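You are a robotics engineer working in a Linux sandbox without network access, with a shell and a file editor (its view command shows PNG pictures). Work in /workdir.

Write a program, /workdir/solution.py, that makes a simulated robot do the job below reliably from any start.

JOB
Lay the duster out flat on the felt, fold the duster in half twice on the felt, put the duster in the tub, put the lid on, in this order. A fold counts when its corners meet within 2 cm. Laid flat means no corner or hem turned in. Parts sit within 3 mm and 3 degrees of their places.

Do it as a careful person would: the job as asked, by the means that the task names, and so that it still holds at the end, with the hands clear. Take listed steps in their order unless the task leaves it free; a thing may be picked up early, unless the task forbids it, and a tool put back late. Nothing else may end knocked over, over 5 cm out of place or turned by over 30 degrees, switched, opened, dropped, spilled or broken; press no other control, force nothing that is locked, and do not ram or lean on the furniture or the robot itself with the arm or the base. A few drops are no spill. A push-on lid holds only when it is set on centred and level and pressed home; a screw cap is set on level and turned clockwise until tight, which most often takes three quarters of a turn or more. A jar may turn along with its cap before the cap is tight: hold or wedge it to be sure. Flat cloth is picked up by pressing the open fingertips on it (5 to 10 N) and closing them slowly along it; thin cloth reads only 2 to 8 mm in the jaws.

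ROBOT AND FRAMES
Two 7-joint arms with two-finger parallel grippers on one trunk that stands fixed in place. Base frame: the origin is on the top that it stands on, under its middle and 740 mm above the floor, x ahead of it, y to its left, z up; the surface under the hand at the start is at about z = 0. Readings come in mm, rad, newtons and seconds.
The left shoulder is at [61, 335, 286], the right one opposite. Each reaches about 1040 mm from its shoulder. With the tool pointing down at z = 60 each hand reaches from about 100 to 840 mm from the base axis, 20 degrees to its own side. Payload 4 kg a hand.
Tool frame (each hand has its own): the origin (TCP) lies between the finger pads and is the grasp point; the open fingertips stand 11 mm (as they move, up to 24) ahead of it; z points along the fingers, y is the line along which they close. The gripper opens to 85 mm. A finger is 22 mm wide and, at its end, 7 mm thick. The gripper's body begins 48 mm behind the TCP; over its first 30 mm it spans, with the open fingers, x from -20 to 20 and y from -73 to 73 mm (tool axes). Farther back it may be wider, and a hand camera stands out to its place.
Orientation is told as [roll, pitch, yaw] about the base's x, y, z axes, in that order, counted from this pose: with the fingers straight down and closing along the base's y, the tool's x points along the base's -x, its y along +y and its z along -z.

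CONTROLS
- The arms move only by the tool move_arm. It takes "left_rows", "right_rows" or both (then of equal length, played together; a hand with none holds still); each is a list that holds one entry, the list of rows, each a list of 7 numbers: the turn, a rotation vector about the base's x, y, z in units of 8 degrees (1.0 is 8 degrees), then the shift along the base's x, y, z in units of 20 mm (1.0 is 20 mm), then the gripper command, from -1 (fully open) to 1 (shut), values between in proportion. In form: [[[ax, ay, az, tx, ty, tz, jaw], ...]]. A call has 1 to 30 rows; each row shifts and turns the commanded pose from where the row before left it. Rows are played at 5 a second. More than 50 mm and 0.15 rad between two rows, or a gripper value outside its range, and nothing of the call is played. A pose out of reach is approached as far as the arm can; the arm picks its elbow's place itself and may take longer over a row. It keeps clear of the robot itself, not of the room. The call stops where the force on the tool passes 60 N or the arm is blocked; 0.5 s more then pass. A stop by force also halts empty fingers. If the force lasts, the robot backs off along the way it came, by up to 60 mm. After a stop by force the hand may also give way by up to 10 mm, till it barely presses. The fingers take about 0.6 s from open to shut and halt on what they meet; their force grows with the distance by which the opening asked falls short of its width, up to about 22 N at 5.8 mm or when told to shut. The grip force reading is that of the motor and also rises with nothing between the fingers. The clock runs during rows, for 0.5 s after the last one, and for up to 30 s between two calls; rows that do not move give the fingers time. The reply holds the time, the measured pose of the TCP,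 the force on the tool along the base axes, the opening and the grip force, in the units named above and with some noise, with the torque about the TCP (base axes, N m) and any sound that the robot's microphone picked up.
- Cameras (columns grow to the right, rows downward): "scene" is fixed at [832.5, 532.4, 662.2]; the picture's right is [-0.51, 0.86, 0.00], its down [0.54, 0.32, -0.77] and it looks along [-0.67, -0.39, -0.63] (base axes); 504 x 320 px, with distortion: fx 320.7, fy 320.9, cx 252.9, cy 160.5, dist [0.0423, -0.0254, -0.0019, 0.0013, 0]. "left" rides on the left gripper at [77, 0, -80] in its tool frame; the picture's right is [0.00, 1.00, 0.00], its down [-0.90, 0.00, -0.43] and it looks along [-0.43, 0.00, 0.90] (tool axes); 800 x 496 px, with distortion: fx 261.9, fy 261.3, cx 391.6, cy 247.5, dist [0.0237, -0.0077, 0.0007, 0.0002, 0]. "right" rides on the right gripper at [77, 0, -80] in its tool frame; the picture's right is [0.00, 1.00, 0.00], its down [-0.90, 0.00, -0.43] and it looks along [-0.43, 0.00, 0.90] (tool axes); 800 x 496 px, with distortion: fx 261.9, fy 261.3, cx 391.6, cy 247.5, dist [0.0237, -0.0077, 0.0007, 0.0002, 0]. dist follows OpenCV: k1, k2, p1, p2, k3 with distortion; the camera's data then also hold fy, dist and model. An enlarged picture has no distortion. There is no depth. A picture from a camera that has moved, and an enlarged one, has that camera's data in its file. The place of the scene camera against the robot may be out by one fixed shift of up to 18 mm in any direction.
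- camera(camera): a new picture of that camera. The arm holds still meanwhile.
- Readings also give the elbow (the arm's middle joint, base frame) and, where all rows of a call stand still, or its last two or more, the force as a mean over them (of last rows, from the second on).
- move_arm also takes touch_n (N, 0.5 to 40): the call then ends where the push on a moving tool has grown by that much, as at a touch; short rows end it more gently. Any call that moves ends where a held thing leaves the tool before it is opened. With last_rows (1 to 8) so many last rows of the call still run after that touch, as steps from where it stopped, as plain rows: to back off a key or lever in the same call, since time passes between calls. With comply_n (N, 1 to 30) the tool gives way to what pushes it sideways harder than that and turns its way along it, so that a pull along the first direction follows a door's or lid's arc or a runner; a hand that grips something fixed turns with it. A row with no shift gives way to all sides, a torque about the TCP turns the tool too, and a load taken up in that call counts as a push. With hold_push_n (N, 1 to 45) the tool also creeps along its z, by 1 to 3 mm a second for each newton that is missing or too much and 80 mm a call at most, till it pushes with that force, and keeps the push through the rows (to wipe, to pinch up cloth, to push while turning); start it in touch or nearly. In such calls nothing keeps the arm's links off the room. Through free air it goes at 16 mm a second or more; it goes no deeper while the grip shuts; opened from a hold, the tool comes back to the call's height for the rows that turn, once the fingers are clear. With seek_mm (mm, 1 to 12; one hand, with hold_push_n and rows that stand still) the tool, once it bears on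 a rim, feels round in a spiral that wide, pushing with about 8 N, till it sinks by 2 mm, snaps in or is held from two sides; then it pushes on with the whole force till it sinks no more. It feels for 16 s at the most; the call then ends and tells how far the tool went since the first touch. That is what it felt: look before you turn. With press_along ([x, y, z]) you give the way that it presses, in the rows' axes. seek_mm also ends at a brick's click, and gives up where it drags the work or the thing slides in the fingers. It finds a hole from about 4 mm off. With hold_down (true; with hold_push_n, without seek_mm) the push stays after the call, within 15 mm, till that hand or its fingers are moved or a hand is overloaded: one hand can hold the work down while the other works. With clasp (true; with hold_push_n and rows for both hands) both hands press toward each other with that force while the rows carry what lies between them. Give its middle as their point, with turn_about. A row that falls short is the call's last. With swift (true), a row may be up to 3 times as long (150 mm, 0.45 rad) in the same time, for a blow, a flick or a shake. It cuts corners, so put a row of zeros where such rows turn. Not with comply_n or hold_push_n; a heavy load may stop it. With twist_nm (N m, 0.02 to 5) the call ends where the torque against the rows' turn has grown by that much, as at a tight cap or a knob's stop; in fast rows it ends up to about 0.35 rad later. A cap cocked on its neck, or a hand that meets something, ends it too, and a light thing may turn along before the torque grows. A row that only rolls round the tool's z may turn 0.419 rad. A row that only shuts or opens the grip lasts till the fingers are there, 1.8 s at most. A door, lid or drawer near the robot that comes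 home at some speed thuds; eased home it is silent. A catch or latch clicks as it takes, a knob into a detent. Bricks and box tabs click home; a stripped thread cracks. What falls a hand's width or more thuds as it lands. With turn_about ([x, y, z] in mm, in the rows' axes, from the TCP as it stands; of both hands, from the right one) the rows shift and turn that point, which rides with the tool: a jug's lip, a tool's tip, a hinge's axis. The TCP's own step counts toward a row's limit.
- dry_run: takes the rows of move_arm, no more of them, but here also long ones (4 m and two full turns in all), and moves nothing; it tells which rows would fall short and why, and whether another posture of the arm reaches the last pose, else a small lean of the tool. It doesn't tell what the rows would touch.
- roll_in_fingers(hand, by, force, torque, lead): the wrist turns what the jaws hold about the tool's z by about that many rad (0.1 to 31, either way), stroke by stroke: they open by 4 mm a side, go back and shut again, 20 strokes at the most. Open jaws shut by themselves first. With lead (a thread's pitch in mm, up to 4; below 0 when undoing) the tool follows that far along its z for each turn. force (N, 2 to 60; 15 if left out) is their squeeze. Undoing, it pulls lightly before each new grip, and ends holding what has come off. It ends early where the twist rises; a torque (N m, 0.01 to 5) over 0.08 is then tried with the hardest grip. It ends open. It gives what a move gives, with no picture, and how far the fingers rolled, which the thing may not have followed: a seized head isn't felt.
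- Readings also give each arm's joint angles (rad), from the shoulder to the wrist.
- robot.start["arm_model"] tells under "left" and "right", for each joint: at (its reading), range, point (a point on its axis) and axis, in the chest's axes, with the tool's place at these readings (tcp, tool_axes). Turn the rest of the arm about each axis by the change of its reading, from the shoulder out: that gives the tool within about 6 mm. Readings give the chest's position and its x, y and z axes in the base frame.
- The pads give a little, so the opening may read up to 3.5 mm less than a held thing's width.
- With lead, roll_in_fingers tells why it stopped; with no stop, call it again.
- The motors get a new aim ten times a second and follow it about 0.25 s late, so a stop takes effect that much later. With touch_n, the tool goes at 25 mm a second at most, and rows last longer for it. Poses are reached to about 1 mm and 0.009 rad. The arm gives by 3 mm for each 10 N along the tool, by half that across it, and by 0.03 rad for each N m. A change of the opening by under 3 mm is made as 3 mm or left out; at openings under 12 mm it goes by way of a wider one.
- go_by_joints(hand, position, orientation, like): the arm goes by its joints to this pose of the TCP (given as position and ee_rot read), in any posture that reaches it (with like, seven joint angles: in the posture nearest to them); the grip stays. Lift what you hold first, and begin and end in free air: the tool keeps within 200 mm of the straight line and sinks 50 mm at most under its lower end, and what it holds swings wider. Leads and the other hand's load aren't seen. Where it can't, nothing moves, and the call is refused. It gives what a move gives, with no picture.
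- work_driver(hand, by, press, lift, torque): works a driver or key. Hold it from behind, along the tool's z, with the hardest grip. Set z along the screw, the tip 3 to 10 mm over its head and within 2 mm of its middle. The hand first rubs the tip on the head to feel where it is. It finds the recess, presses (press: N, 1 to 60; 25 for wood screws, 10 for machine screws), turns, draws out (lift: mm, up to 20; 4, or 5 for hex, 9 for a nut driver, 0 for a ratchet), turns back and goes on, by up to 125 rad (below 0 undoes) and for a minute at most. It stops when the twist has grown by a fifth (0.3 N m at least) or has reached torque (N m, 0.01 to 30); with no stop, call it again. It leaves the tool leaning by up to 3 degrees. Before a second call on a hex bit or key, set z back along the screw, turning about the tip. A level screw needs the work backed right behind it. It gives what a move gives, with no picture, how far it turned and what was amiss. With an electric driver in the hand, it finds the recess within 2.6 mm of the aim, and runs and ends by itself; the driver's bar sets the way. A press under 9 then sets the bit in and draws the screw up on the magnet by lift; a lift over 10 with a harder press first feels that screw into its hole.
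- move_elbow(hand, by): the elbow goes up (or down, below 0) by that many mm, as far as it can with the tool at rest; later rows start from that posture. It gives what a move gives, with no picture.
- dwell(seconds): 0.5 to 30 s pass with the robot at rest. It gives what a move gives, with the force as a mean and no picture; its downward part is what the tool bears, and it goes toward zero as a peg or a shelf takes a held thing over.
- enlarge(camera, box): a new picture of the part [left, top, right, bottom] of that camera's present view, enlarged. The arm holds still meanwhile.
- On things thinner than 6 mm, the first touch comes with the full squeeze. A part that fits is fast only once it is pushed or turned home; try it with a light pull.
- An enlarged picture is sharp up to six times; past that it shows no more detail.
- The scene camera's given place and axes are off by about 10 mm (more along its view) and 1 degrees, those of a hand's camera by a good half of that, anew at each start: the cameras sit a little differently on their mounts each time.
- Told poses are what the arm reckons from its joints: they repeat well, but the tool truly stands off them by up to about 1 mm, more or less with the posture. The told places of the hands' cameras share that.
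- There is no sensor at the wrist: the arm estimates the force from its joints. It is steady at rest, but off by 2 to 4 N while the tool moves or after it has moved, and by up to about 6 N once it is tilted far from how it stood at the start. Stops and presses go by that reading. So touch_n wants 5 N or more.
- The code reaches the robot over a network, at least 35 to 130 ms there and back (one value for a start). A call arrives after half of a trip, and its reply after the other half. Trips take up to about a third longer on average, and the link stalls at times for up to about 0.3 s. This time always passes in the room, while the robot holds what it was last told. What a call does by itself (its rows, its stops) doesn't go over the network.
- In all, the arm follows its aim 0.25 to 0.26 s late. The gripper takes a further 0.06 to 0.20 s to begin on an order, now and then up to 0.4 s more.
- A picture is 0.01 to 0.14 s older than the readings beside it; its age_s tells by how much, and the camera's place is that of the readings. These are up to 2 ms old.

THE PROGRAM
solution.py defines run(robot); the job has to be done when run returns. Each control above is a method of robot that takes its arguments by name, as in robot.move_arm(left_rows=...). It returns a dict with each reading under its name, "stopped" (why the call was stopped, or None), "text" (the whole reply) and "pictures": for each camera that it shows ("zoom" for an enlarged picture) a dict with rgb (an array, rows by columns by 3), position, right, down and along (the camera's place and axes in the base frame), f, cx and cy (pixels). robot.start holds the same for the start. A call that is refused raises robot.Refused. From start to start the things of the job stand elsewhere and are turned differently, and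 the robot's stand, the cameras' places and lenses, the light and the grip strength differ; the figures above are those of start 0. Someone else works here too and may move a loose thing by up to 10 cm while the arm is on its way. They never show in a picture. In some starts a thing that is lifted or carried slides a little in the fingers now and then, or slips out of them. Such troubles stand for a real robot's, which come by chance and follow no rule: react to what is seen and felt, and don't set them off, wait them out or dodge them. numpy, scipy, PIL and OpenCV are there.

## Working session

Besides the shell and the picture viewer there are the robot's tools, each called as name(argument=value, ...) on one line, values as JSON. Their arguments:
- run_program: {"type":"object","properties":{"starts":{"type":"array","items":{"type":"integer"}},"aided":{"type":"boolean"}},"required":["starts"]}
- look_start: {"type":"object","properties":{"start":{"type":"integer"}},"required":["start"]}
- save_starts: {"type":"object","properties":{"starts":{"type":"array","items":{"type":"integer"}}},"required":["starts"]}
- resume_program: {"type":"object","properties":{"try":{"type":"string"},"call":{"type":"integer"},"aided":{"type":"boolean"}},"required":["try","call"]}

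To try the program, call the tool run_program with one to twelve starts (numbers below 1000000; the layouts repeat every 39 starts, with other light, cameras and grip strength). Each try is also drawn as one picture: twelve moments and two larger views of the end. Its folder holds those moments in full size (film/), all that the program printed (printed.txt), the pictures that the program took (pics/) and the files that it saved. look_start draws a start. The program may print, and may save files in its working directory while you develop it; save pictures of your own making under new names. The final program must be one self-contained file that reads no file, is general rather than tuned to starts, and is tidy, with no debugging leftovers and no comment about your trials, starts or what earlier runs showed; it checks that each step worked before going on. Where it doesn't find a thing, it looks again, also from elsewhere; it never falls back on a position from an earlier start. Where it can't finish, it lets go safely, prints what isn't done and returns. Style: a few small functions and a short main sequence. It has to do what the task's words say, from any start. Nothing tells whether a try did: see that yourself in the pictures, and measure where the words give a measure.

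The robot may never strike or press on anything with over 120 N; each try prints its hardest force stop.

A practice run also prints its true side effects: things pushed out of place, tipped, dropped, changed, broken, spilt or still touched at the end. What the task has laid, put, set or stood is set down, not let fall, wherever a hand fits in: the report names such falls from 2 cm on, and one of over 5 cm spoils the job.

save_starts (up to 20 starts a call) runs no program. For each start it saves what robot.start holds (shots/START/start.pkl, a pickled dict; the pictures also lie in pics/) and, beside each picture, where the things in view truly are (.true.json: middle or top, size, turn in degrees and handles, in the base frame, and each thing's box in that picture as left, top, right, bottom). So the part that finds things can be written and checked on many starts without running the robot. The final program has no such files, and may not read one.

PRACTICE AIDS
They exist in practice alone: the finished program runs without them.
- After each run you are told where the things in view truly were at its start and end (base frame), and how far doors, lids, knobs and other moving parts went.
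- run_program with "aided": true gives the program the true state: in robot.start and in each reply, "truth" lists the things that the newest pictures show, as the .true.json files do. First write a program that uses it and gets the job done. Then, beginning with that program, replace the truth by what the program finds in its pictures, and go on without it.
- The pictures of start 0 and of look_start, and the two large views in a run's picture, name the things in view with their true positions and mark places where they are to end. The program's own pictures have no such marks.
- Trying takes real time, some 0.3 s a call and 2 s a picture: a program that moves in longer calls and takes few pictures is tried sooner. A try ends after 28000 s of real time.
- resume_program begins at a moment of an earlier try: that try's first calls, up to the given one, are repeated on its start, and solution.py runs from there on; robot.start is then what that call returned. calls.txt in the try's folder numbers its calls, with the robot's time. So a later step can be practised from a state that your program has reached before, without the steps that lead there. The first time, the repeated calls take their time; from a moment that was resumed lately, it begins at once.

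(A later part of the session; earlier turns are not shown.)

run_program(starts=[195,198,201,202,203,206,210,217,222,225,228,232], aided=true)

```text
start 195: the program ran to its end; ended at 1543 s after 891 calls; force stops 0; side effects: none; picture: runs/148_start195/film.png
truly, at the start (base frame, mm): duster middle [-9.0, -154.0, 16.0], its own corners [[81.0, -175.0, 1.0], [29.0, -241.0, 6.0], [-81.0, -88.0, 1.0], [52.0, -79.0, 4.0]], 28% lying open; felt top [262.0, 64.0, 0.0], turned 45.0 degrees; duster tub top [531.0, 183.0, 4.0], turned 128.0 degrees; tub middle [531.0, 183.0, 25.0], turned 128.0 degrees; tub lid middle [313.0, 358.0, 17.0], turned 27.0 degrees
truly, at the end (base frame, mm): duster middle [278.0, 81.0, 2.0], its own corners [[356.0, 238.0, 1.0], [425.0, -25.0, 16.0], [165.0, -89.0, 3.0], [115.0, 196.0, 1.0]], 94% lying open; felt top [262.0, 64.0, 0.0], turned 45.0 degrees; duster tub top [534.0, 183.0, 4.0], turned 128.0 degrees; tub middle [534.0, 183.0, 25.0], turned 128.0 degrees; tub lid middle [313.0, 358.0, 17.0], turned 27.0 degrees
[552] HITCH 115 the pinch did not hold
[1153] HITCH 261 no clear way for the left and right arm
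[1929] HITCH 447 the duster caught on a finger
[2139]   folded? 297 1 n511 len 150 wid 310 area 1.972 way 46 [3, 291, 6, 290, 288, 293] [(-155, -57), (-154, -57), (134, -79), (137, -79)]
[2181]   crease ok n522 w46 s0 [('r', 2.7, (0.0)), ('l', 2.7, (0.34))] [(150, 4), (147, 3), (-143, -11), (-141, -10)] -> [(150, 12), (151, 11), (-111, -12), (-108, -17)]
[2229]   folded? 148 0 n530 len 169 wid 174 area 1.113 way 105 [13, 29, 7, 29, 28, 27] [(52, -67), (56, -55), (79, -71), (81, -66)]
[2229]   packet 0 s0 SPREAD 29 [(-10, -11), (2, -15), (1, 14), (7, 12)]
[2784]   folded? 297 1 n690 len 154 wid 311 area 1.941 way 163 [11, 281, 30, 284, 277, 288] [(-138, -57), (-129, -86), (147, -68), (151, -61)]
[2825]   crease MISS n703 w46 s0 [('l', 2.3, (0.0)), ('r', 3.0, (0.22))] [(143, -14), (148, -7), (-133, -21), (-139, 8)] -> [(150, -13), (158, -2), (-98, -18), (-102, 6)]
[2863] HITCH 714 the pinch missed a layer
[2871]   folded? 297 1 n722 len 153 wid 307 area 1.975 way 163 [33, 291, 19, 274, 264, 301] [(-142, -75), (-131, -90), (132, -71), (158, -49)]
[2905]   crease MISS n736 w49 s1 [('l', 7.2, (0.0)), ('r', 3.0, (0.22))] [(132, -15), (159, 5), (-132, -22), (-141, -6)] -> [(132, -11), (158, 11), (-93, -18), (-105, -2)]
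[2943] HITCH 747 the pinch missed a layer
[2949]   folded? 297 0 n755 len 152 wid 316 area 1.997 way 163 [37, 292, 34, 287, 261, 317] [(-152, -71), (-125, -91), (135, -67), (163, -43)]
[3321] HITCH 882 the duster does not come to lie flat
Unfinished, the duster is not put away and the lid is not on: it does not come to lie folded in the tub.
[3326] end t 1542.6 calls 891 [(0.27), (0.44), (0.47), (0.47), (0.45), (0.42), (0.53), (0.53), (0.53), (0.54), (0.52), (0.55), (0.55), (0.57), (0.96), (0.85), (0.95), (0.96), (0.49), (0.28), (0.27), (0.59), (0.81), (0.93), (0.95), (0.96), (0.49), (0.49), (0.5), (0.52), (0.79), (0.92), (0.95), (0.94)]

start 198: the program ran to its end; ended at 1519 s after 834 calls; force stops 0; side effects: none; picture: runs/148_start198/film.png
truly, at the start (base frame, mm): duster middle [198.0, 102.0, 16.0], its own corners [[288.0, 113.0, 1.0], [261.0, 27.0, 4.0], [107.0, 148.0, 1.0], [240.0, 172.0, 1.0]], 26% lying open; felt top [474.0, 276.0, 0.0], turned 45.0 degrees; duster tub top [730.0, 424.0, 4.0], turned 50.0 degrees; tub middle [730.0, 424.0, 25.0], turned 50.0 degrees; tub lid middle [479.0, 622.0, 17.0], turned -123.0 degrees
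truly, at the end (base frame, mm): duster middle [360.0, 309.0, 6.0], its own corners [[335.0, 235.0, 4.0], [434.0, 486.0, 15.0], [471.0, 218.0, 1.0], [230.0, 207.0, 10.0]], 47% lying open; felt top [474.0, 276.0, 0.0], turned 45.0 degrees; duster tub top [730.0, 424.0, 4.0], turned 50.0 degrees; tub middle [730.0, 424.0, 25.0], turned 50.0 degrees; tub lid middle [482.0, 629.0, 17.0], turned -123.0 degrees
[1035] HITCH 207 a corner stays tucked under
[1177]   folded? 297 1 n247 len 153 wid 308 area 2.012 way 15 [291, 6, 293, 8, 293, 290] [(-146, -73), (-145, -65), (144, -74), (147, -80)]
[1237]   crease MISS n259 w46 s0 [('r', 11.1, (0.0)), ('l', 2.7, (0.22))] [(152, -2), (155, -8), (-138, -9), (-138, -17)] -> [(158, 5), (160, 0), (-101, -2), (-101, -7)]
[1294] HITCH 269 the pinch missed a layer
[1304]   folded? 297 1 n277 len 149 wid 302 area 1.979 way 15 [294, 3, 294, 5, 296, 291] [(-150, -68), (-147, -66), (144, -73), (146, -74)]
[1351]   crease MISS n289 w49 s1 [('r', 11.1, (0.0)), ('l', 4.0, (0.22))] [(152, 2), (155, 1), (-139, -10), (-141, -13)] -> [(157, 8), (160, 6), (-99, -2), (-100, -4)]
[1405] HITCH 299 the pinch missed a layer
[1415]   folded? 297 1 n307 len 147 wid 304 area 1.966 way 15 [292, 7, 293, 6, 299, 287] [(-155, -60), (-149, -62), (137, -80), (144, -78)]
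[1460]   crease ok n316 w52 s2 [('r', 3.6, (0.0)), ('l', 11.5, (0.22))] [(149, 1), (156, 4), (-137, -12), (-143, -11)] -> [(153, 3), (160, 5), (-94, -11), (-95, -13)]
[1511]   folded? 148 0 n324 len 163 wid 159 area 1.083 way 105 [7, 28, 31, 5, 31, 4] [(51, -88), (66, -64), (68, -63), (72, -66)]
[1511]   packet 0 s2 SPREAD 31 [(-6, 2), (18, -13), (-7, 4), (-4, 8)]
[2024] HITCH 450 the duster caught on a finger
[2422]   folded? 297 1 n576 len 144 wid 312 area 1.924 way -167 [282, 25, 290, 8, 287, 284] [(-146, -69), (-138, -46), (141, -79), (144, -77)]
[2466]   crease ok n587 w46 s0 [('l', 4.4, (0.0)), ('r', 2.3, (0.34))] [(145, 23), (152, 0), (-138, -19), (-135, -20)] -> [(144, 17), (149, -9), (-111, -16), (-96, -23)]
[2508]   folded? 148 0 n595 len 156 wid 159 area 1.046 way 105 [34, 24, 6, 21, 21, 30] [(-78, -63), (-67, -76), (-63, -71), (-49, -52)]
[2508]   packet 0 s0 SPREAD 31 [(-13, -16), (5, -1), (10, 3), (-2, 14)]
[3273] HITCH 825 the duster does not come to lie flat
Unfinished, the duster is not put away and the lid is not on: it does not come to lie folded in the tub.
[3277] end t 1518.5 calls 834 [(0.25), (0.4), (0.58), (0.93), (0.94), (0.69), (0.7), (0.97), (0.99), (0.99), (0.5), (0.49), (0.49), (0.27), (0.43), (0.46), (0.44), (0.51), (0.93), (0.78), (0.95), (0.95), (0.68), (0.69), (0.95), (0.95), (0.48), (0.26), (0.35), (0.43), (0.43), (0.38), (0.58), (0.76), (0.77), (0.4), (0.43)]

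start 201: the program ran to its end; ended at 1490 s after 841 calls; force stops 0; side effects: none; picture: runs/148_start201/film.png
truly, at the start (base frame, mm): duster middle [-54.0, -112.0, 15.0], its own corners [[45.0, -84.0, 1.0], [36.0, -164.0, 2.0], [-136.0, -92.0, 1.0], [-100.0, -30.0, 1.0]], 27% lying open; felt top [262.0, 64.0, 0.0], turned 45.0 degrees; duster tub top [514.0, 185.0, 4.0], turned 55.0 degrees; tub middle [514.0, 185.0, 25.0], turned 55.0 degrees; tub lid middle [306.0, 389.0, 17.0], turned -67.0 degrees
truly, at the end (base frame, mm): duster middle [298.0, 18.0, 2.0], its own corners [[403.0, -105.0, 4.0], [332.0, 174.0, 1.0], [330.0, 175.0, 1.0], [389.0, -97.0, 3.0]], 50% lying open; felt top [262.0, 64.0, 0.0], turned 45.0 degrees; duster tub top [590.0, 229.0, 4.0], turned 54.0 degrees; tub middle [590.0, 229.0, 25.0], turned 54.0 degrees; tub lid middle [306.0, 389.0, 17.0], turned -67.0 degrees
4, 24, 301, 291] [(-148, -82), (-145, -62), (146, -71), (151, -48)]
[1508]   crease MISS n381 w52 s3 [('l', 10.4, (0.0)), ('r', 2.9, (0.22))] [(157, -2), (154, 17), (-143, 9), (-137, -14)] -> [(157, 0), (153, 20), (-99, 18), (-94, -7)]
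[1571] HITCH 393 the pinch missed a layer
[1583]   folded? 297 1 n401 len 155 wid 300 area 2.048 way -164 [297, 22, 295, 23, 298, 295] [(-144, -62), (-143, -83), (151, -67), (152, -44)]
[1626]   crease MISS n413 w52 s4 [('l', 10.1, (0.0)), ('r', 4.0, (0.22))] [(154, 0), (153, 21), (-144, 12), (-141, -11)] -> [(154, 1), (154, 23), (-102, 21), (-98, -6)]
[1680] HITCH 425 the pinch missed a layer
[1691]   folded? 297 1 n433 len 158 wid 301 area 2.076 way -164 [296, 24, 296, 27, 298, 296] [(-144, -62), (-143, -85), (152, -69), (152, -42)]
[1729]   crease MISS n444 w52 s5 [('l', 10.1, (0.0)), ('r', 3.2, (0.22))] [(154, -1), (153, 23), (-143, 15), (-141, -12)] -> [(154, 1), (156, 27), (-100, 20), (-97, -8)]
[1780] HITCH 456 the pinch missed a layer
[1792]   folded? 297 0 n464 len 158 wid 300 area 2.083 way -164 [296, 26, 296, 26, 296, 299] [(-144, -60), (-141, -86), (151, -41), (154, -67)]
[2287]   folded? 297 1 n611 len 148 wid 306 area 1.953 way -164 [292, 2, 292, 8, 291, 292] [(-146, -67), (-145, -69), (146, -78), (146, -70)]
[2327]   crease ok n625 w46 s0 [('l', 4.0, (0.0)), ('r', 4.0, (0.22))] [(148, -3), (149, -1), (-143, -4), (-143, -12)] -> [(150, -3), (150, -1), (-109, -1), (-99, -15)]
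[2371]   folded? 148 0 n633 len 154 wid 162 area 1.052 way 75 [9, 8, 8, 21, 16, 15] [(-80, -67), (-73, -67), (-66, -71), (-64, -79)]
[2371]   packet 0 s0 SPREAD 21 [(-4, 2), (0, -5), (8, -7), (-5, 9)]
[2649] HITCH 714 the duster slipped out of the fingers
[2683] HITCH 736 the duster caught on a finger
[2867]   folded? 297 1 n808 len 149 wid 304 area 1.963 way -167 [288, 7, 277, 33, 290, 276] [(-142, -68), (-140, -74), (135, -49), (148, -79)]
[2900]   crease MISS n821 w46 s0 [('l', 2.5, (0.0)), ('r', 3.2, (0.22))] [(149, 3), (147, -4), (-141, -17), (-127, 14)] -> [(150, -4), (147, -8), (-111, -10), (-85, 3)]
[2937] HITCH 832 the pinch missed a layer
Unfinished, the duster is not put away and the lid is not on: it does not come to lie folded in the tub.
[2946] end t 1490.3 calls 841 [(0.25), (0.25), (0.46), (0.46), (0.49), (0.5), (0.86), (0.94), (0.94), (0.95), (0.96), (0.49), (0.49), (0.51), (0.51), (0.51), (0.52), (0.52), (0.45), (0.88), (0.95), (0.95), (0.96), (0.49), (0.26), (0.39), (0.79), (0.89), (0.95), (0.95), (0.97), (0.96), (0.49)]

start 202: the program ran to its end; ended at 598 s after 350 calls; force stops 0; side effects: none; picture: runs/148_start202/film.png
truly, at the start (base frame, mm): duster middle [235.0, 132.0, 16.0], its own corners [[339.0, 106.0, 1.0], [279.0, 41.0, 8.0], [152.0, 203.0, 1.0], [282.0, 224.0, 1.0]], 27% lying open; felt top [544.0, 347.0, 0.0], turned 45.0 degrees; duster tub top [744.0, 489.0, 4.0], turned 54.0 degrees; tub middle [744.0, 489.0, 25.0], turned 54.0 degrees; tub lid middle [565.0, 681.0, 17.0], turned -139.0 degrees
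truly, at the end (base frame, mm): felt top [544.0, 347.0, 0.0], turned 45.0 degrees; tub middle [745.0, 490.0, 25.0], turned 54.0 degrees; tub lid middle [745.0, 490.0, 60.0], turned -126.0 degrees
[311] HITCH 58 the pinch did not hold
[373] HITCH 78 the pinch did not hold
[549] HITCH 120 the pinch did not hold
[989] HITCH 211 the pinch did not hold
[1240]   folded? 297 1 n287 len 150 wid 306 area 1.980 way -167 [285, 9, 285, 20, 287, 285] [(-146, -67), (-145, -59), (139, -86), (141, -66)]
[1290]   crease ok n297 w46 s0 [('l', 3.2, (0.0)), ('r', 2.8, (0.34))] [(147, 5), (148, -4), (-138, -17), (-138, 3)] -> [(142, -7), (147, -14), (-94, -18), (-94, -7)]
[1360]   folded? 148 1 n305 len 154 wid 158 area 0.986 way 105 [17, 17, 8, 7, 6, 13] [(-84, -61), (-84, -56), (-82, -44), (-78, -61)]
[1360]   packet 1 s0 SPREAD 17 [(-11, 0), (6, 2), (1, 2), (5, -3)]
[1364]   stow plan 3.5 left (424,353,0 y-120 l2) (541,491,30 y-261 l10) (818,509,14 y-261 l14)
[1499]   neat? 1 n325 148x154 fill 0.93 out 0 rim -6.2 [12, 15, 15, 12, 8, 10]
[1499]   tubbed 1 SPREAD 15
The duster lies folded in the tub and the lid is on.
[1540] end t 597.7 calls 350 [(0.25), (0.54), (0.55), (0.58), (0.83), (0.83), (0.36), (0.65), (0.64), (0.63), (0.95), (0.96), (0.5), (0.25), (0.24)]

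start 203: the program ran to its end; ended at 1529 s after 790 calls; force stops 0; side effects: none; picture: runs/148_start203/film.png
truly, at the start (base frame, mm): duster middle [253.0, -220.0, 16.0], its own corners [[282.0, -286.0, 1.0], [217.0, -311.0, 17.0], [247.0, -143.0, 1.0], [325.0, -231.0, 2.0]], 26% lying open; felt top [417.0, -474.0, 0.0], turned -45.0 degrees; duster tub top [603.0, -748.0, 4.0], turned 51.0 degrees; tub middle [603.0, -748.0, 25.0], turned 51.0 degrees; tub lid middle [782.0, -469.0, 17.0], turned -114.0 degrees
truly, at the end (base frame, mm): duster middle [428.0, -535.0, 3.0], its own corners [[247.0, -455.0, 5.0], [505.0, -370.0, 1.0], [597.0, -620.0, 3.0], [355.0, -702.0, 10.0]], 92% lying open; felt top [417.0, -474.0, 0.0], turned -45.0 degrees; duster tub top [603.0, -748.0, 4.0], turned 51.0 degrees; tub middle [603.0, -748.0, 25.0], turned 51.0 degrees; tub lid middle [782.0, -469.0, 17.0], turned -114.0 degrees
[636]   folded? 297 0 n129 len 147 wid 305 area 1.840 way -132 [5, 287, 4, 283, 283, 287] [(-141, -74), (-137, -77), (146, -71), (146, -67)]
[686] HITCH 138 the duster slipped out of the fingers
[1823]   folded? 297 1 n363 len 151 wid 304 area 1.979 way -130 [8, 288, 5, 286, 290, 284] [(-144, -77), (-140, -75), (144, -70), (146, -75)]
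[1826] HITCH 363 the hands do not reach to fold the duster
[1833]   folded? 297 1 n369 len 151 wid 305 area 1.982 way -130 [8, 288, 5, 286, 290, 284] [(-144, -77), (-140, -75), (144, -70), (146, -76)]
[1836] HITCH 369 the hands do not reach to fold the duster
[1843]   folded? 297 1 n375 len 151 wid 305 area 1.984 way -130 [8, 288, 5, 286, 290, 284] [(-144, -77), (-140, -75), (144, -70), (146, -76)]
[1847] HITCH 375 the hands do not reach to fold the duster
[1854]   folded? 297 1 n381 len 151 wid 305 area 1.981 way -130 [8, 288, 5, 286, 290, 284] [(-144, -77), (-140, -75), (144, -70), (146, -76)]
[1859] HITCH 381 the hands do not reach to fold the duster
[1866]   folded? 297 1 n387 len 151 wid 304 area 1.980 way -130 [8, 288, 5, 286, 290, 284] [(-144, -77), (-140, -75), (144, -70), (146, -75)]
[1870] HITCH 387 the hands do not reach to fold the duster
[1878]   folded? 297 1 n393 len 151 wid 305 area 1.982 way -130 [8, 288, 5, 286, 290, 284] [(-144, -77), (-140, -75), (144, -70), (146, -75)]
[1883] HITCH 393 the hands do not reach to fold the duster
[1891]   folded? 297 1 n399 len 151 wid 305 area 1.982 way -130 [8, 288, 5, 286, 290, 284] [(-144, -77), (-140, -75), (144, -70), (146, -76)]
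[1895] HITCH 399 the hands do not reach to fold the duster
[1902]   folded? 297 1 n405 len 151 wid 305 area 1.982 way -130 [8, 288, 5, 286, 290, 284] [(-144, -77), (-140, -75), (144, -70), (146, -76)]
[1906] HITCH 405 the hands do not reach to fold the duster
[2784] HITCH 648 the duster caught on a finger
[3244] HITCH 781 the duster does not come to lie flat
Unfinished, the duster is not put away and the lid is not on: it does not come to lie folded in the tub.
[3250] end t 1528.7 calls 790 [(0.25), (0.59), (0.62), (0.92), (0.95), (0.46), (0.3), (0.33), (0.39), (0.46), (0.48), (0.37), (0.8), (0.94), (0.95), (0.96), (0.49), (0.5), (0.5), (0.5), (0.49), (0.5), (0.5), (0.5), (0.5), (0.49), (0.48), (0.56), (0.63), (0.61), (0.58), (0.71), (0.9), (0.93), (0.93), (0.65), (0.68), (0.33), (0.58), (0.43), (0.62), (0.8)]

start 206: the program ran to its end; ended at 1491 s after 849 calls; force stops 1, the hardest at 60 N; side effects: none; picture: runs/148_start206/film.png
truly, at the start (base frame, mm): duster middle [-19.0, -164.0, 17.0], its own corners [[82.0, -181.0, 4.0], [54.0, -239.0, 6.0], [-80.0, -112.0, 1.0], [14.0, -86.0, 1.0]], 25% lying open; felt top [262.0, 64.0, 0.0], turned 45.0 degrees; duster tub top [562.0, 261.0, 4.0], turned 48.0 degrees; tub middle [562.0, 261.0, 25.0], turned 48.0 degrees; tub lid middle [302.0, 382.0, 17.0], turned -149.0 degrees
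truly, at the end (base frame, mm): duster middle [264.0, 58.0, 2.0], its own corners [[249.0, -105.0, 7.0], [377.0, 147.0, 22.0], [389.0, 158.0, 1.0], [252.0, -101.0, 1.0]], 50% lying open; felt top [262.0, 64.0, 0.0], turned 45.0 degrees; duster tub top [562.0, 261.0, 4.0], turned 48.0 degrees; tub middle [562.0, 261.0, 25.0], turned 48.0 degrees; tub lid middle [300.0, 389.0, 17.0], turned -150.0 degrees
 [(52, -75), (55, -64), (77, -74), (81, -62)]
[1831]   packet 0 s0 SPREAD 31 [(-5, -11), (6, -14), (5, 11), (-6, 14)]
[2497]   folded? 297 1 n681 len 150 wid 302 area 1.998 way 164 [278, 17, 288, 7, 290, 277] [(-146, -74), (-134, -70), (142, -77), (144, -75)]
[2529] HITCH 692 the duster slipped out of the fingers
[2543]   folded? 297 1 n700 len 147 wid 289 area 1.888 way 164 [267, 18, 278, 7, 279, 266] [(-136, -79), (-124, -74), (141, -68), (143, -66)]
[2575]   crease MISS n713 w49 s1 [('l', 8.2, (0.0)), ('r', 2.3, (0.22))] [(147, -2), (146, -3), (-132, -14), (-120, -9)] -> [(149, 4), (147, 2), (-93, -12), (-76, -7)]
[2609] HITCH 723 the pinch missed a layer
[2614]   folded? 297 1 n731 len 148 wid 305 area 1.984 way 164 [284, 27, 294, 9, 298, 280] [(-144, -83), (-130, -71), (149, -61), (153, -58)]
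[2645]   crease MISS n741 w52 s2 [('l', 11.2, (0.0)), ('r', 5.6, (0.22))] [(154, 0), (150, -3), (-143, -8), (-129, 3)] -> [(153, 6), (150, 3), (-98, -6), (-85, 3)]
[2678] HITCH 752 the pinch missed a layer
[2684]   folded? 297 1 n760 len 148 wid 305 area 1.979 way 164 [286, 23, 293, 9, 297, 282] [(-139, -89), (-129, -80), (151, -52), (155, -49)]
[2718]   crease MISS n771 w52 s3 [('l', 11.6, (0.0)), ('r', 3.3, (0.22))] [(154, 1), (149, -2), (-143, -7), (-131, 1)] -> [(154, 13), (148, 10), (-103, 2), (-89, 7)]
[2749] HITCH 782 the pinch missed a layer
[2754]   folded? 297 1 n790 len 148 wid 304 area 1.961 way 164 [287, 23, 293, 9, 299, 281] [(-138, -92), (-127, -85), (151, -48), (157, -46)]
[2783]   crease MISS n800 w52 s4 [('l', 11.6, (0.0)), ('r', 3.3, (0.22))] [(154, 0), (148, -1), (-145, -6), (-132, 0)] -> [(151, 9), (146, 6), (-103, 1), (-88, 3)]
[2810] HITCH 811 the pinch missed a layer
[2815]   folded? 297 1 n819 len 146 wid 304 area 1.952 way 164 [286, 24, 293, 8, 299, 280] [(-138, -91), (-125, -86), (152, -47), (158, -44)]
[2850]   crease MISS n829 w52 s5 [('l', 11.6, (0.0)), ('r', 5.0, (0.22))] [(155, 1), (149, 0), (-144, -6), (-130, -2)] -> [(153, 9), (148, 6), (-102, -3), (-87, 0)]
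[2882] HITCH 840 the pinch missed a layer
Unfinished, the duster is not put away and the lid is not on: it does not come to lie folded in the tub.
[2887] end t 1491.2 calls 849 [(0.24), (0.24), (0.52), (0.93), (0.94), (0.95), (0.48), (0.49), (0.49), (0.26), (0.62), (0.74), (0.94), (0.94), (0.26), (0.74), (0.94), (0.94), (0.96), (0.48), (0.27), (0.47), (0.92), (0.92), (0.64), (0.64), (0.96), (0.97), (0.71), (0.71), (0.98), (0.98), (0.5), (0.47), (0.5), (0.49), (0.49), (0.49)]

start 210: the program ran to its end; ended at 1200 s after 677 calls; force stops 0; side effects: none; picture: runs/148_start210/film.png
truly, at the start (base frame, mm): duster middle [176.0, 56.0, 16.0], its own corners [[275.0, 8.0, 5.0], [200.0, -45.0, 7.0], [136.0, 123.0, 1.0], [200.0, 140.0, 1.0]], 27% lying open; felt top [474.0, 276.0, 0.0], turned 45.0 degrees; duster tub top [737.0, 459.0, 4.0], turned 53.0 degrees; tub middle [737.0, 459.0, 25.0], turned 53.0 degrees; tub lid middle [426.0, 598.0, 17.0], turned -125.0 degrees
truly, at the end (base frame, mm): felt top [474.0, 276.0, 0.0], turned 45.0 degrees; duster tub top [737.0, 459.0, 4.0], turned 53.0 degrees; tub middle [737.0, 459.0, 25.0], turned 53.0 degrees; tub lid middle [738.0, 459.0, 60.0], turned -127.0 degrees
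49 s1 [('r', 3.5, (0.0)), ('l', 3.8, (0.22))] [(148, -4), (155, 1), (-138, -16), (-130, -12)] -> [(148, -2), (157, 2), (-93, -15), (-87, -12)]
[846]   folded? 148 0 n205 len 158 wid 162 area 1.040 way 105 [9, 9, 38, 48, 11, 45] [(35, -78), (67, -61), (73, -55), (79, -61)]
[846]   packet 0 s1 SPREAD 47 [(-3, 4), (14, -29), (-3, 15), (-9, 10)]
[1084] HITCH 257 the duster lies out of reach
[1438]   folded? 297 1 n354 len 153 wid 303 area 1.894 way 15 [285, 10, 285, 14, 283, 286] [(-146, -57), (-145, -67), (138, -86), (140, -71)]
[1486]   crease MISS n366 w46 s0 [('r', 2.4, (0.0)), ('l', 2.8, (0.22))] [(154, 5), (152, -10), (-132, -18), (-131, -28)] -> [(161, 12), (161, -1), (-106, -4), (-91, -19)]
[1542] HITCH 378 the pinch missed a layer
[1555]   folded? 297 1 n386 len 148 wid 303 area 1.952 way 15 [295, 15, 294, 15, 287, 302] [(-155, -49), (-148, -62), (138, -85), (145, -74)]
[1599]   crease ok n398 w49 s1 [('r', 3.5, (0.0)), ('l', 3.5, (0.22))] [(158, 11), (152, -1), (-143, -7), (-135, -18)] -> [(153, 8), (146, -4), (-107, -1), (-92, -14)]
[1651]   folded? 148 1 n406 len 156 wid 153 area 1.002 way 105 [3, 25, 23, 42, 24, 44] [(62, -73), (63, -76), (76, -34), (79, -57)]
[1651]   packet 1 s1 SPREAD 44 [(-26, 6), (13, -8), (16, -7), (-3, 9)]
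[1655]   stow plan 1.9 left (443,350,0 y-210 l2) (545,396,30 y-261 l8) (814,461,14 y-261 l11)
[1745]   neat? 0 n426 161x149 fill 0.94 out -8 rim -13.3 [1, 21, 6, 19, 20, 20]
[1745]   tubbed 0 SPREAD 20
[2442]   folded? 297 1 n612 len 151 wid 302 area 1.978 way 17 [279, 16, 287, 8, 294, 272] [(-143, -74), (-128, -67), (144, -73), (151, -68)]
[2479]   crease ok n624 w46 s0 [('r', 3.5, (0.0)), ('l', 3.5, (0.22))] [(156, 0), (149, -5), (-138, -11), (-123, -4)] -> [(155, 0), (149, -4), (-108, -2), (-87, -1)]
[2520]   folded? 148 1 n632 len 154 wid 156 area 1.015 way 105 [27, 38, 9, 6, 14, 32] [(66, -68), (67, -63), (69, -76), (75, -39)]
[2520]   packet 1 s0 SPREAD 38 [(1, -2), (7, -4), (14, 0), (-23, 6)]
[2524]   stow plan 1.9 left (445,354,0 y-210 l2) (545,396,30 y-261 l8) (814,462,14 y-261 l11)
[2601]   neat? 1 n652 151x152 fill 0.94 out -3 rim -10.2 [23, 19, 11, 2, 13, 23]
[2601]   tubbed 1 SPREAD 16
The duster lies folded in the tub and the lid is on.
[2630] end t 1200.1 calls 677 [(0.25), (0.71), (0.94), (0.95), (0.96), (0.97), (0.48), (0.48), (0.26), (0.38), (0.9), (0.87), (0.87), (0.93), (0.94), (0.95), (0.47), (0.49), (0.25), (0.25), (0.34), (0.5), (0.85), (0.9), (0.91), (0.67), (0.93), (0.96), (0.49), (0.25), (0.24)]

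start 217: the program ran to its end; ended at 1532 s after 897 calls; force stops 0; side effects: none; picture: runs/148_start217/film.png
truly, at the start (base frame, mm): duster middle [190.0, 95.0, 16.0], its own corners [[292.0, 111.0, 1.0], [260.0, 25.0, 6.0], [116.0, 127.0, 1.0], [179.0, 187.0, 1.0]], 27% lying open; felt top [474.0, 276.0, 0.0], turned 45.0 degrees; duster tub top [773.0, 429.0, 4.0], turned 51.0 degrees; tub middle [773.0, 429.0, 25.0], turned 51.0 degrees; tub lid middle [537.0, 570.0, 17.0], turned -167.0 degrees
truly, at the end (base frame, mm): duster middle [428.0, 219.0, 2.0], its own corners [[435.0, 59.0, 13.0], [309.0, 316.0, 10.0], [307.0, 319.0, 3.0], [435.0, 57.0, 1.0]], 49% lying open; felt top [474.0, 276.0, 0.0], turned 45.0 degrees; duster tub top [773.0, 429.0, 4.0], turned 51.0 degrees; tub middle [773.0, 429.0, 25.0], turned 51.0 degrees; tub lid middle [537.0, 570.0, 17.0], turned -167.0 degrees
 (0.22))] [(150, 4), (148, 3), (-139, 0), (-133, -8)] -> [(152, 10), (149, 8), (-104, 5), (-90, -15)]
[1242] HITCH 309 the pinch missed a layer
[1253]   folded? 297 1 n317 len 152 wid 304 area 1.851 way 20 [11, 285, 3, 281, 280, 286] [(-150, -48), (-145, -57), (134, -78), (135, -80)]
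[1297]   crease ok n327 w52 s3 [('r', 2.9, (0.0)), ('l', 3.1, (0.22))] [(148, 1), (147, 4), (-138, -3), (-133, -11)] -> [(147, 8), (147, 9), (-93, -1), (-90, -16)]
[1343]   folded? 148 0 n335 len 148 wid 162 area 0.987 way 105 [17, 11, 19, 13, 19, 11] [(54, -73), (56, -64), (63, -57), (72, -67)]
[1343]   packet 0 s3 SPREAD 19 [(-9, 2), (8, -7), (-1, -6), (1, 11)]
[2042] HITCH 554 the pinch did not hold
[2221] HITCH 613 the pinch did not hold
[2328]   folded? 297 1 n654 len 146 wid 313 area 1.868 way 9 [12, 285, 4, 292, 288, 288] [(-150, -62), (-146, -51), (137, -81), (141, -80)]
[2363]   crease ok n665 w46 s0 [('r', 3.1, (0.0)), ('l', 1.6, (0.22))] [(149, 1), (153, 2), (-139, -20), (-135, -9)] -> [(153, -1), (157, 3), (-96, -14), (-93, -3)]
[2400]   folded? 148 0 n673 len 162 wid 162 area 1.025 way 105 [9, 9, 29, 43, 15, 36] [(42, -82), (63, -63), (69, -59), (78, -60)]
[2400]   packet 0 s0 SPREAD 42 [(-2, 0), (16, -21), (-6, 15), (-7, 6)]
[2590] HITCH 726 the pinch did not hold
[2717] HITCH 772 the pinch did not hold
[2858]   folded? 297 1 n833 len 144 wid 308 area 1.847 way 16 [283, 8, 284, 13, 287, 279] [(-144, -62), (-141, -74), (139, -71), (143, -67)]
[2889]   crease MISS n844 w46 s0 [('r', 2.4, (0.0)), ('l', 7.9, (0.22))] [(147, -8), (151, -5), (-133, -19), (-136, -7)] -> [(146, -10), (153, -7), (-102, 0), (-93, -7)]
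[2926] HITCH 855 the pinch missed a layer
[2932]   folded? 297 1 n863 len 146 wid 300 area 1.911 way 16 [285, 9, 291, 13, 287, 289] [(-153, -51), (-149, -52), (134, -84), (136, -81)]
[2968]   crease MISS n876 w49 s1 [('r', 10.0, (0.0)), ('l', 3.6, (0.22))] [(150, 3), (152, 7), (-139, -12), (-135, -12)] -> [(152, 7), (154, 6), (-97, -6), (-95, -6)]
[3003] HITCH 888 the pinch missed a layer
Unfinished, the duster is not put away and the lid is not on: it does not come to lie folded in the tub.
[3008] end t 1531.6 calls 897 [(0.25), (0.47), (0.49), (0.93), (0.93), (0.68), (0.68), (0.67), (0.96), (0.96), (0.46), (0.47), (0.46), (0.46), (0.25), (0.39), (0.68), (0.94), (0.94), (0.94), (0.95), (0.84), (0.84), (0.96), (0.96), (0.69), (0.69), (0.69), (0.96), (0.97), (0.96), (0.97), (0.47), (0.26), (0.4), (0.43), (0.46), (0.62), (0.67), (0.96), (0.96), (0.46), (0.48)]

start 222: the program ran to its end; ended at 1513 s after 856 calls; force stops 2, the hardest at 61 N; side effects: none; picture: runs/148_start222/film.png
truly, at the start (base frame, mm): duster middle [-14.0, -195.0, 16.0], its own corners [[66.0, -177.0, 1.0], [72.0, -256.0, 7.0], [-103.0, -170.0, 4.0], [20.0, -107.0, 1.0]], 27% lying open; felt top [262.0, 64.0, 0.0], turned 45.0 degrees; duster tub top [537.0, 230.0, 4.0], turned -124.0 degrees; tub middle [537.0, 230.0, 25.0], turned -124.0 degrees; tub lid middle [329.0, 434.0, 17.0], turned -104.0 degrees
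truly, at the end (base frame, mm): duster middle [263.0, 69.0, 3.0], its own corners [[384.0, -10.0, 1.0], [172.0, -92.0, 9.0], [83.0, 169.0, 1.0], [364.0, 243.0, 1.0]], 93% lying open; felt top [262.0, 64.0, 0.0], turned 45.0 degrees; duster tub top [537.0, 230.0, 4.0], turned -124.0 degrees; tub middle [537.0, 230.0, 25.0], turned -124.0 degrees; tub lid middle [329.0, 434.0, 17.0], turned -104.0 degrees
47 wid 304 area 1.971 way 165 [11, 289, 7, 291, 296, 283] [(-144, -73), (-137, -80), (146, -67), (151, -64)]
[1248]   crease MISS n326 w52 s4 [('l', 10.9, (0.0)), ('r', 2.6, (0.22))] [(154, 3), (147, -4), (-142, -11), (-137, -14)] -> [(155, 9), (150, 0), (-106, 2), (-95, -5)]
[1308] HITCH 338 the pinch missed a layer
[1320]   folded? 297 1 n346 len 146 wid 309 area 1.959 way 165 [13, 295, 9, 296, 303, 288] [(-145, -75), (-136, -83), (151, -61), (158, -56)]
[1370]   crease MISS n359 w52 s5 [('l', 10.9, (0.0)), ('r', 4.0, (0.22))] [(157, 7), (149, -3), (-146, -9), (-139, -13)] -> [(157, 8), (148, -2), (-108, 2), (-97, -5)]
[1430] HITCH 371 the pinch missed a layer
[1443]   folded? 297 1 n379 len 150 wid 307 area 1.981 way 165 [16, 287, 12, 287, 298, 277] [(-141, -78), (-130, -88), (146, -62), (156, -55)]
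[1495]   crease ok n390 w52 s6 [('l', 3.3, (0.0)), ('r', 3.3, (0.22))] [(155, 5), (144, -7), (-143, -12), (-132, -18)] -> [(158, 14), (148, 1), (-105, -1), (-80, -15)]
[1555]   folded? 148 0 n398 len 154 wid 172 area 1.078 way 75 [29, 9, 33, 36, 35, 37] [(-84, -54), (-64, -81), (-55, -78), (-49, -50)]
[1555]   packet 0 s6 SPREAD 37 [(-16, -14), (12, -8), (15, 1), (-11, 21)]
[1961]   folded? 297 1 n528 len 151 wid 309 area 1.910 way 163 [281, 8, 290, 8, 285, 286] [(-148, -71), (-143, -78), (137, -78), (142, -73)]
[2003]   crease MISS n541 w46 s0 [('l', 2.0, (0.0)), ('r', 2.3, (0.22))] [(150, -13), (154, -6), (-136, -16), (-131, -21)] -> [(139, -21), (155, -10), (-117, 7), (-104, 3)]
[2048] HITCH 552 the pinch missed a layer
[2056]   folded? 297 1 n560 len 150 wid 302 area 1.962 way 163 [283, 12, 297, 9, 293, 288] [(-148, -73), (-139, -80), (144, -73), (149, -71)]
[2097]   crease ok n571 w49 s1 [('l', 3.6, (0.0)), ('r', 4.0, (0.22))] [(147, -8), (156, -1), (-141, -16), (-136, -18)] -> [(146, -9), (157, -5), (-96, -14), (-89, -17)]
[2139]   folded? 148 0 n579 len 167 wid 159 area 1.058 way 75 [12, 48, 31, 14, 40, 17] [(-85, -39), (-80, -55), (-78, -46), (-63, -81)]
[2139]   packet 0 s1 SPREAD 47 [(-16, 8), (26, -13), (0, 3), (-9, 2)]
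[3010] HITCH 847 the duster does not come to lie flat
Unfinished, the duster is not put away and the lid is not on: it does not come to lie folded in the tub.
[3014] end t 1513.3 calls 856 [(0.24), (0.58), (0.92), (0.93), (0.67), (0.97), (0.5), (0.5), (0.49), (0.49), (0.49), (0.49), (0.5), (0.27), (0.54), (0.87), (0.95), (0.95), (0.48), (0.49), (0.26), (0.41), (0.45), (0.46), (0.47), (0.44), (0.47), (0.82), (0.59), (0.66), (0.89)]

start 225: the program ran to its end; ended at 1510 s after 805 calls; force stops 0; side effects: none; picture: runs/148_start225/film.png
truly, at the start (base frame, mm): duster middle [155.0, 78.0, 18.0], its own corners [[251.0, 44.0, 1.0], [182.0, -7.0, 5.0], [107.0, 145.0, 1.0], [208.0, 159.0, 1.0]], 24% lying open; felt top [474.0, 276.0, 0.0], turned 45.0 degrees; duster tub top [744.0, 452.0, 4.0], turned 59.0 degrees; tub middle [744.0, 452.0, 25.0], turned 59.0 degrees; tub lid middle [485.0, 679.0, 17.0], turned -55.0 degrees
truly, at the end (base frame, mm): duster middle [371.0, 334.0, 5.0], its own corners [[524.0, 403.0, 1.0], [337.0, 196.0, 1.0], [311.0, 180.0, 6.0], [511.0, 385.0, 2.0]], 48% lying open; felt top [474.0, 276.0, 0.0], turned 45.0 degrees; duster tub top [745.0, 452.0, 4.0], turned 59.0 degrees; tub middle [745.0, 452.0, 25.0], turned 59.0 degrees; tub lid middle [485.0, 679.0, 17.0], turned -55.0 degrees
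59 way -165 [296, 9, 293, 5, 299, 291] [(-141, -86), (-135, -87), (153, -56), (156, -54)]
[2401]   crease MISS n604 w52 s2 [('l', 11.2, (0.0)), ('r', 2.8, (0.34))] [(151, 1), (157, 2), (-139, -11), (-142, -10)] -> [(152, 5), (157, 5), (-96, -6), (-97, -6)]
[2434] HITCH 615 the pinch missed a layer
[2440]   folded? 297 1 n623 len 147 wid 301 area 1.952 way -165 [295, 10, 295, 4, 299, 291] [(-143, -84), (-139, -84), (151, -57), (155, -55)]
[2471]   crease MISS n633 w52 s3 [('l', 11.2, (0.0)), ('r', 3.6, (0.34))] [(153, 1), (157, 2), (-138, -10), (-142, -9)] -> [(152, 2), (157, 3), (-96, -7), (-98, -7)]
[2512] HITCH 644 the pinch missed a layer
[2521]   folded? 297 1 n652 len 147 wid 301 area 1.957 way -165 [295, 9, 294, 5, 299, 290] [(-144, -85), (-139, -84), (150, -57), (154, -55)]
[2553]   crease MISS n662 w52 s4 [('l', 11.2, (0.0)), ('r', 2.8, (0.34))] [(153, 1), (159, 2), (-137, -10), (-140, -9)] -> [(151, 0), (155, 0), (-97, -6), (-97, -7)]
[2589] HITCH 674 the pinch missed a layer
[2597]   folded? 297 1 n682 len 147 wid 301 area 1.953 way -165 [296, 9, 295, 4, 299, 292] [(-144, -84), (-141, -83), (151, -57), (154, -55)]
[2635]   crease MISS n694 w52 s5 [('l', 11.2, (0.0)), ('r', 2.8, (0.34))] [(155, 2), (159, 2), (-138, -9), (-141, -8)] -> [(151, 2), (155, 0), (-96, -7), (-96, -7)]
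[2672] HITCH 706 the pinch missed a layer
[2679]   folded? 297 1 n714 len 148 wid 300 area 1.953 way -165 [295, 8, 295, 3, 298, 292] [(-142, -85), (-139, -83), (152, -55), (154, -52)]
[2710]   crease MISS n725 w52 s6 [('l', 11.2, (0.0)), ('r', 2.8, (0.34))] [(154, 5), (157, 3), (-138, -9), (-140, -7)] -> [(151, 2), (154, 2), (-96, -6), (-96, -6)]
[2745] HITCH 736 the pinch missed a layer
[2752]   folded? 297 1 n744 len 148 wid 300 area 1.952 way -165 [295, 7, 295, 3, 298, 292] [(-140, -87), (-137, -86), (153, -52), (155, -49)]
[2782]   crease MISS n755 w52 s7 [('l', 10.8, (0.0)), ('r', 3.6, (0.34))] [(154, 4), (156, 3), (-139, -8), (-141, -6)] -> [(149, 3), (153, 0), (-96, -7), (-97, -6)]
[2813] HITCH 767 the pinch missed a layer
[2916] HITCH 796 the duster does not come to lie flat
Unfinished, the duster is not put away and the lid is not on: it does not come to lie folded in the tub.
[2920] end t 1510.2 calls 805 [(0.23), (0.45), (0.37), (0.44), (0.86), (0.92), (0.92), (0.69), (0.96), (0.96), (0.66), (0.66), (0.95), (0.96), (0.96), (0.48), (0.49), (0.26), (0.25), (0.34), (0.42), (0.91), (0.94), (0.97), (0.5), (0.49), (0.49), (0.49), (0.49), (0.49), (0.49), (0.49), (0.49)]

start 228: the program ran to its end; ended at 1569 s after 840 calls; force stops 0; side effects: none; picture: runs/148_start228/film.png
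truly, at the start (base frame, mm): duster middle [-24.0, -183.0, 16.0], its own corners [[83.0, -202.0, 4.0], [36.0, -269.0, 12.0], [-90.0, -126.0, 1.0], [28.0, -97.0, 1.0]], 27% lying open; felt top [262.0, 64.0, 0.0], turned 45.0 degrees; duster tub top [525.0, 171.0, 4.0], turned 44.0 degrees; tub middle [525.0, 171.0, 25.0], turned 44.0 degrees; tub lid middle [306.0, 359.0, 17.0], turned 18.0 degrees
truly, at the end (base frame, mm): duster middle [280.0, 4.0, 2.0], its own corners [[276.0, -201.0, 8.0], [85.0, 2.0, 1.0], [280.0, 202.0, 1.0], [483.0, 1.0, 9.0]], 95% lying open; felt top [262.0, 64.0, 0.0], turned 45.0 degrees; duster tub top [525.0, 171.0, 4.0], turned 44.0 degrees; tub middle [525.0, 171.0, 25.0], turned 44.0 degrees; tub lid middle [306.0, 361.0, 17.0], turned 18.0 degrees
[977]   folded? 297 1 n214 len 154 wid 308 area 1.998 way -164 [283, 22, 290, 12, 286, 286] [(-144, -78), (-141, -57), (142, -70), (145, -59)]
[1028]   crease MISS n226 w46 s0 [('l', 1.5, (0.0)), ('r', 2.1, (0.22))] [(149, 18), (153, -3), (-136, -8), (-133, -18)] -> [(154, 24), (158, 2), (-113, 5), (-95, -15)]
[1083] HITCH 237 the pinch missed a layer
[1093]   folded? 297 1 n245 len 152 wid 309 area 1.994 way -164 [282, 23, 294, 24, 278, 295] [(-144, -54), (-141, -77), (137, -75), (152, -57)]
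[1145]   crease ok n258 w49 s1 [('l', 2.9, (0.0)), ('r', 3.2, (0.22))] [(155, 24), (154, 1), (-139, -9), (-124, -26)] -> [(157, 28), (157, 5), (-94, -8), (-76, -22)]
[1208]   folded? 148 0 n266 len 162 wid 184 area 1.146 way 75 [58, 18, 32, 25, 57, 37] [(-88, -38), (-74, -59), (-49, -80), (-37, -67)]
[1208]   packet 0 s1 SPREAD 58 [(6, -25), (19, -13), (-2, 12), (-23, 26)]
[1529] HITCH 331 the pinch took nothing
[1588] HITCH 350 the pinch did not hold
[2489] HITCH 634 the pinch did not hold
[3067] HITCH 831 the duster does not come to lie flat
Unfinished, the duster is not put away and the lid is not on: it does not come to lie folded in the tub.
[3072] end t 1568.9 calls 840 [(0.25), (0.42), (0.71), (0.92), (0.94), (0.63), (0.65), (0.96), (0.96), (0.5), (0.5), (0.29), (0.41), (0.46), (0.47), (0.49), (0.91), (0.94), (0.95), (0.95), (0.97), (0.95), (0.98), (0.74), (0.74), (0.98), (0.99), (0.69), (0.31), (0.28), (0.29), (0.53), (0.8), (0.9), (0.93), (0.94), (0.66), (0.66)]

start 232: the program ran to its end; ended at 1533 s after 872 calls; force stops 0; side effects: none; picture: runs/148_start232/film.png
truly, at the start (base frame, mm): duster middle [240.0, 31.0, 16.0], its own corners [[345.0, 44.0, 5.0], [318.0, -36.0, 1.0], [166.0, 75.0, 1.0], [193.0, 119.0, 2.0]], 25% lying open; felt top [474.0, 276.0, 0.0], turned 45.0 degrees; duster tub top [694.0, 457.0, 4.0], turned 161.0 degrees; tub middle [694.0, 457.0, 25.0], turned 161.0 degrees; tub lid middle [441.0, 676.0, 17.0], turned 52.0 degrees
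truly, at the end (base frame, mm): duster middle [356.0, 317.0, 10.0], its own corners [[402.0, 192.0, 9.0], [380.0, 464.0, 1.0], [310.0, 370.0, 1.0], [205.0, 270.0, 1.0]], 44% lying open; felt top [474.0, 276.0, 0.0], turned 45.0 degrees; duster tub top [694.0, 457.0, 4.0], turned 161.0 degrees; tub middle [694.0, 457.0, 25.0], turned 161.0 degrees; tub lid middle [441.0, 676.0, 17.0], turned 52.0 degrees
 (0.22))] [(149, 4), (155, 8), (-137, -17), (-143, -13)] -> [(152, 15), (158, 17), (-95, -9), (-97, -7)]
[1011] HITCH 238 the pinch missed a layer
[1022]   folded? 297 1 n246 len 145 wid 305 area 1.924 way 15 [294, 10, 293, 10, 301, 286] [(-163, -34), (-157, -41), (124, -95), (133, -90)]
[1063]   crease ok n256 w52 s3 [('r', 3.6, (0.0)), ('l', 2.4, (0.22))] [(148, 5), (156, 12), (-137, -16), (-145, -10)] -> [(148, 13), (157, 18), (-93, -9), (-96, -9)]
[1120]   folded? 148 0 n264 len 163 wid 166 area 1.052 way 106 [31, 3, 16, 20, 34, 13] [(47, -84), (58, -68), (70, -64), (73, -62)]
[1120]   packet 0 s3 SPREAD 34 [(-2, -4), (15, -15), (-5, 8), (-7, 11)]
[1385] HITCH 318 the pinch did not hold
[1722] HITCH 417 the pinch did not hold
[1926]   folded? 297 0 n481 len 151 wid 305 area 1.987 way 17 [286, 52, 287, 6, 292, 283] [(-134, -91), (-131, -38), (151, -56), (155, -51)]
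[2113]   folded? 297 1 n529 len 147 wid 304 area 1.961 way 17 [276, 19, 291, 15, 294, 274] [(-145, -71), (-127, -64), (146, -67), (148, -53)]
[2156]   crease MISS n542 w46 s0 [('r', 2.4, (0.0)), ('l', 2.4, (0.22))] [(155, 21), (153, 8), (-138, -13), (-120, -5)] -> [(164, 23), (155, 9), (-104, 2), (-86, 10)]
[2202] HITCH 554 the pinch missed a layer
[2212]   folded? 297 1 n562 len 146 wid 306 area 1.936 way 17 [281, 19, 289, 13, 298, 272] [(-159, -47), (-142, -40), (127, -86), (137, -79)]
[2248]   crease ok n574 w49 s1 [('r', 3.2, (0.0)), ('l', 2.4, (0.22))] [(154, 14), (145, 5), (-144, -13), (-127, -2)] -> [(150, 17), (144, 7), (-107, -2), (-86, 3)]
[2287]   folded? 148 0 n582 len 149 wid 159 area 0.973 way 106 [14, 20, 5, 11, 11, 20] [(56, -57), (57, -75), (61, -76), (63, -66)]
[2287]   packet 0 s1 SPREAD 20 [(-2, 4), (7, -2), (8, 1), (-12, -3)]
[2724]   folded? 297 0 n729 len 151 wid 305 area 1.778 way 19 [283, 19, 281, 8, 280, 285] [(-140, -69), (-138, -63), (141, -65), (144, -46)]
[2761] HITCH 741 the pinch did not hold
[3010] HITCH 816 the pinch did not hold
[3051] HITCH 834 the pinch did not hold
[3124] HITCH 863 the duster does not come to lie flat
Unfinished, the duster is not put away and the lid is not on: it does not come to lie folded in the tub.
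[3128] end t 1532.5 calls 872 [(0.23), (0.44), (0.89), (0.94), (0.94), (0.96), (0.49), (0.48), (0.49), (0.48), (0.26), (0.4), (0.52), (0.54), (0.89), (0.93), (0.93), (0.69), (0.67), (0.97), (0.97), (0.5), (0.95), (0.49), (0.48), (0.24), (0.57), (0.84), (0.93), (0.94), (0.71), (0.71), (0.97), (0.44), (0.44), (0.44), (0.48), (0.5), (0.51)]
```

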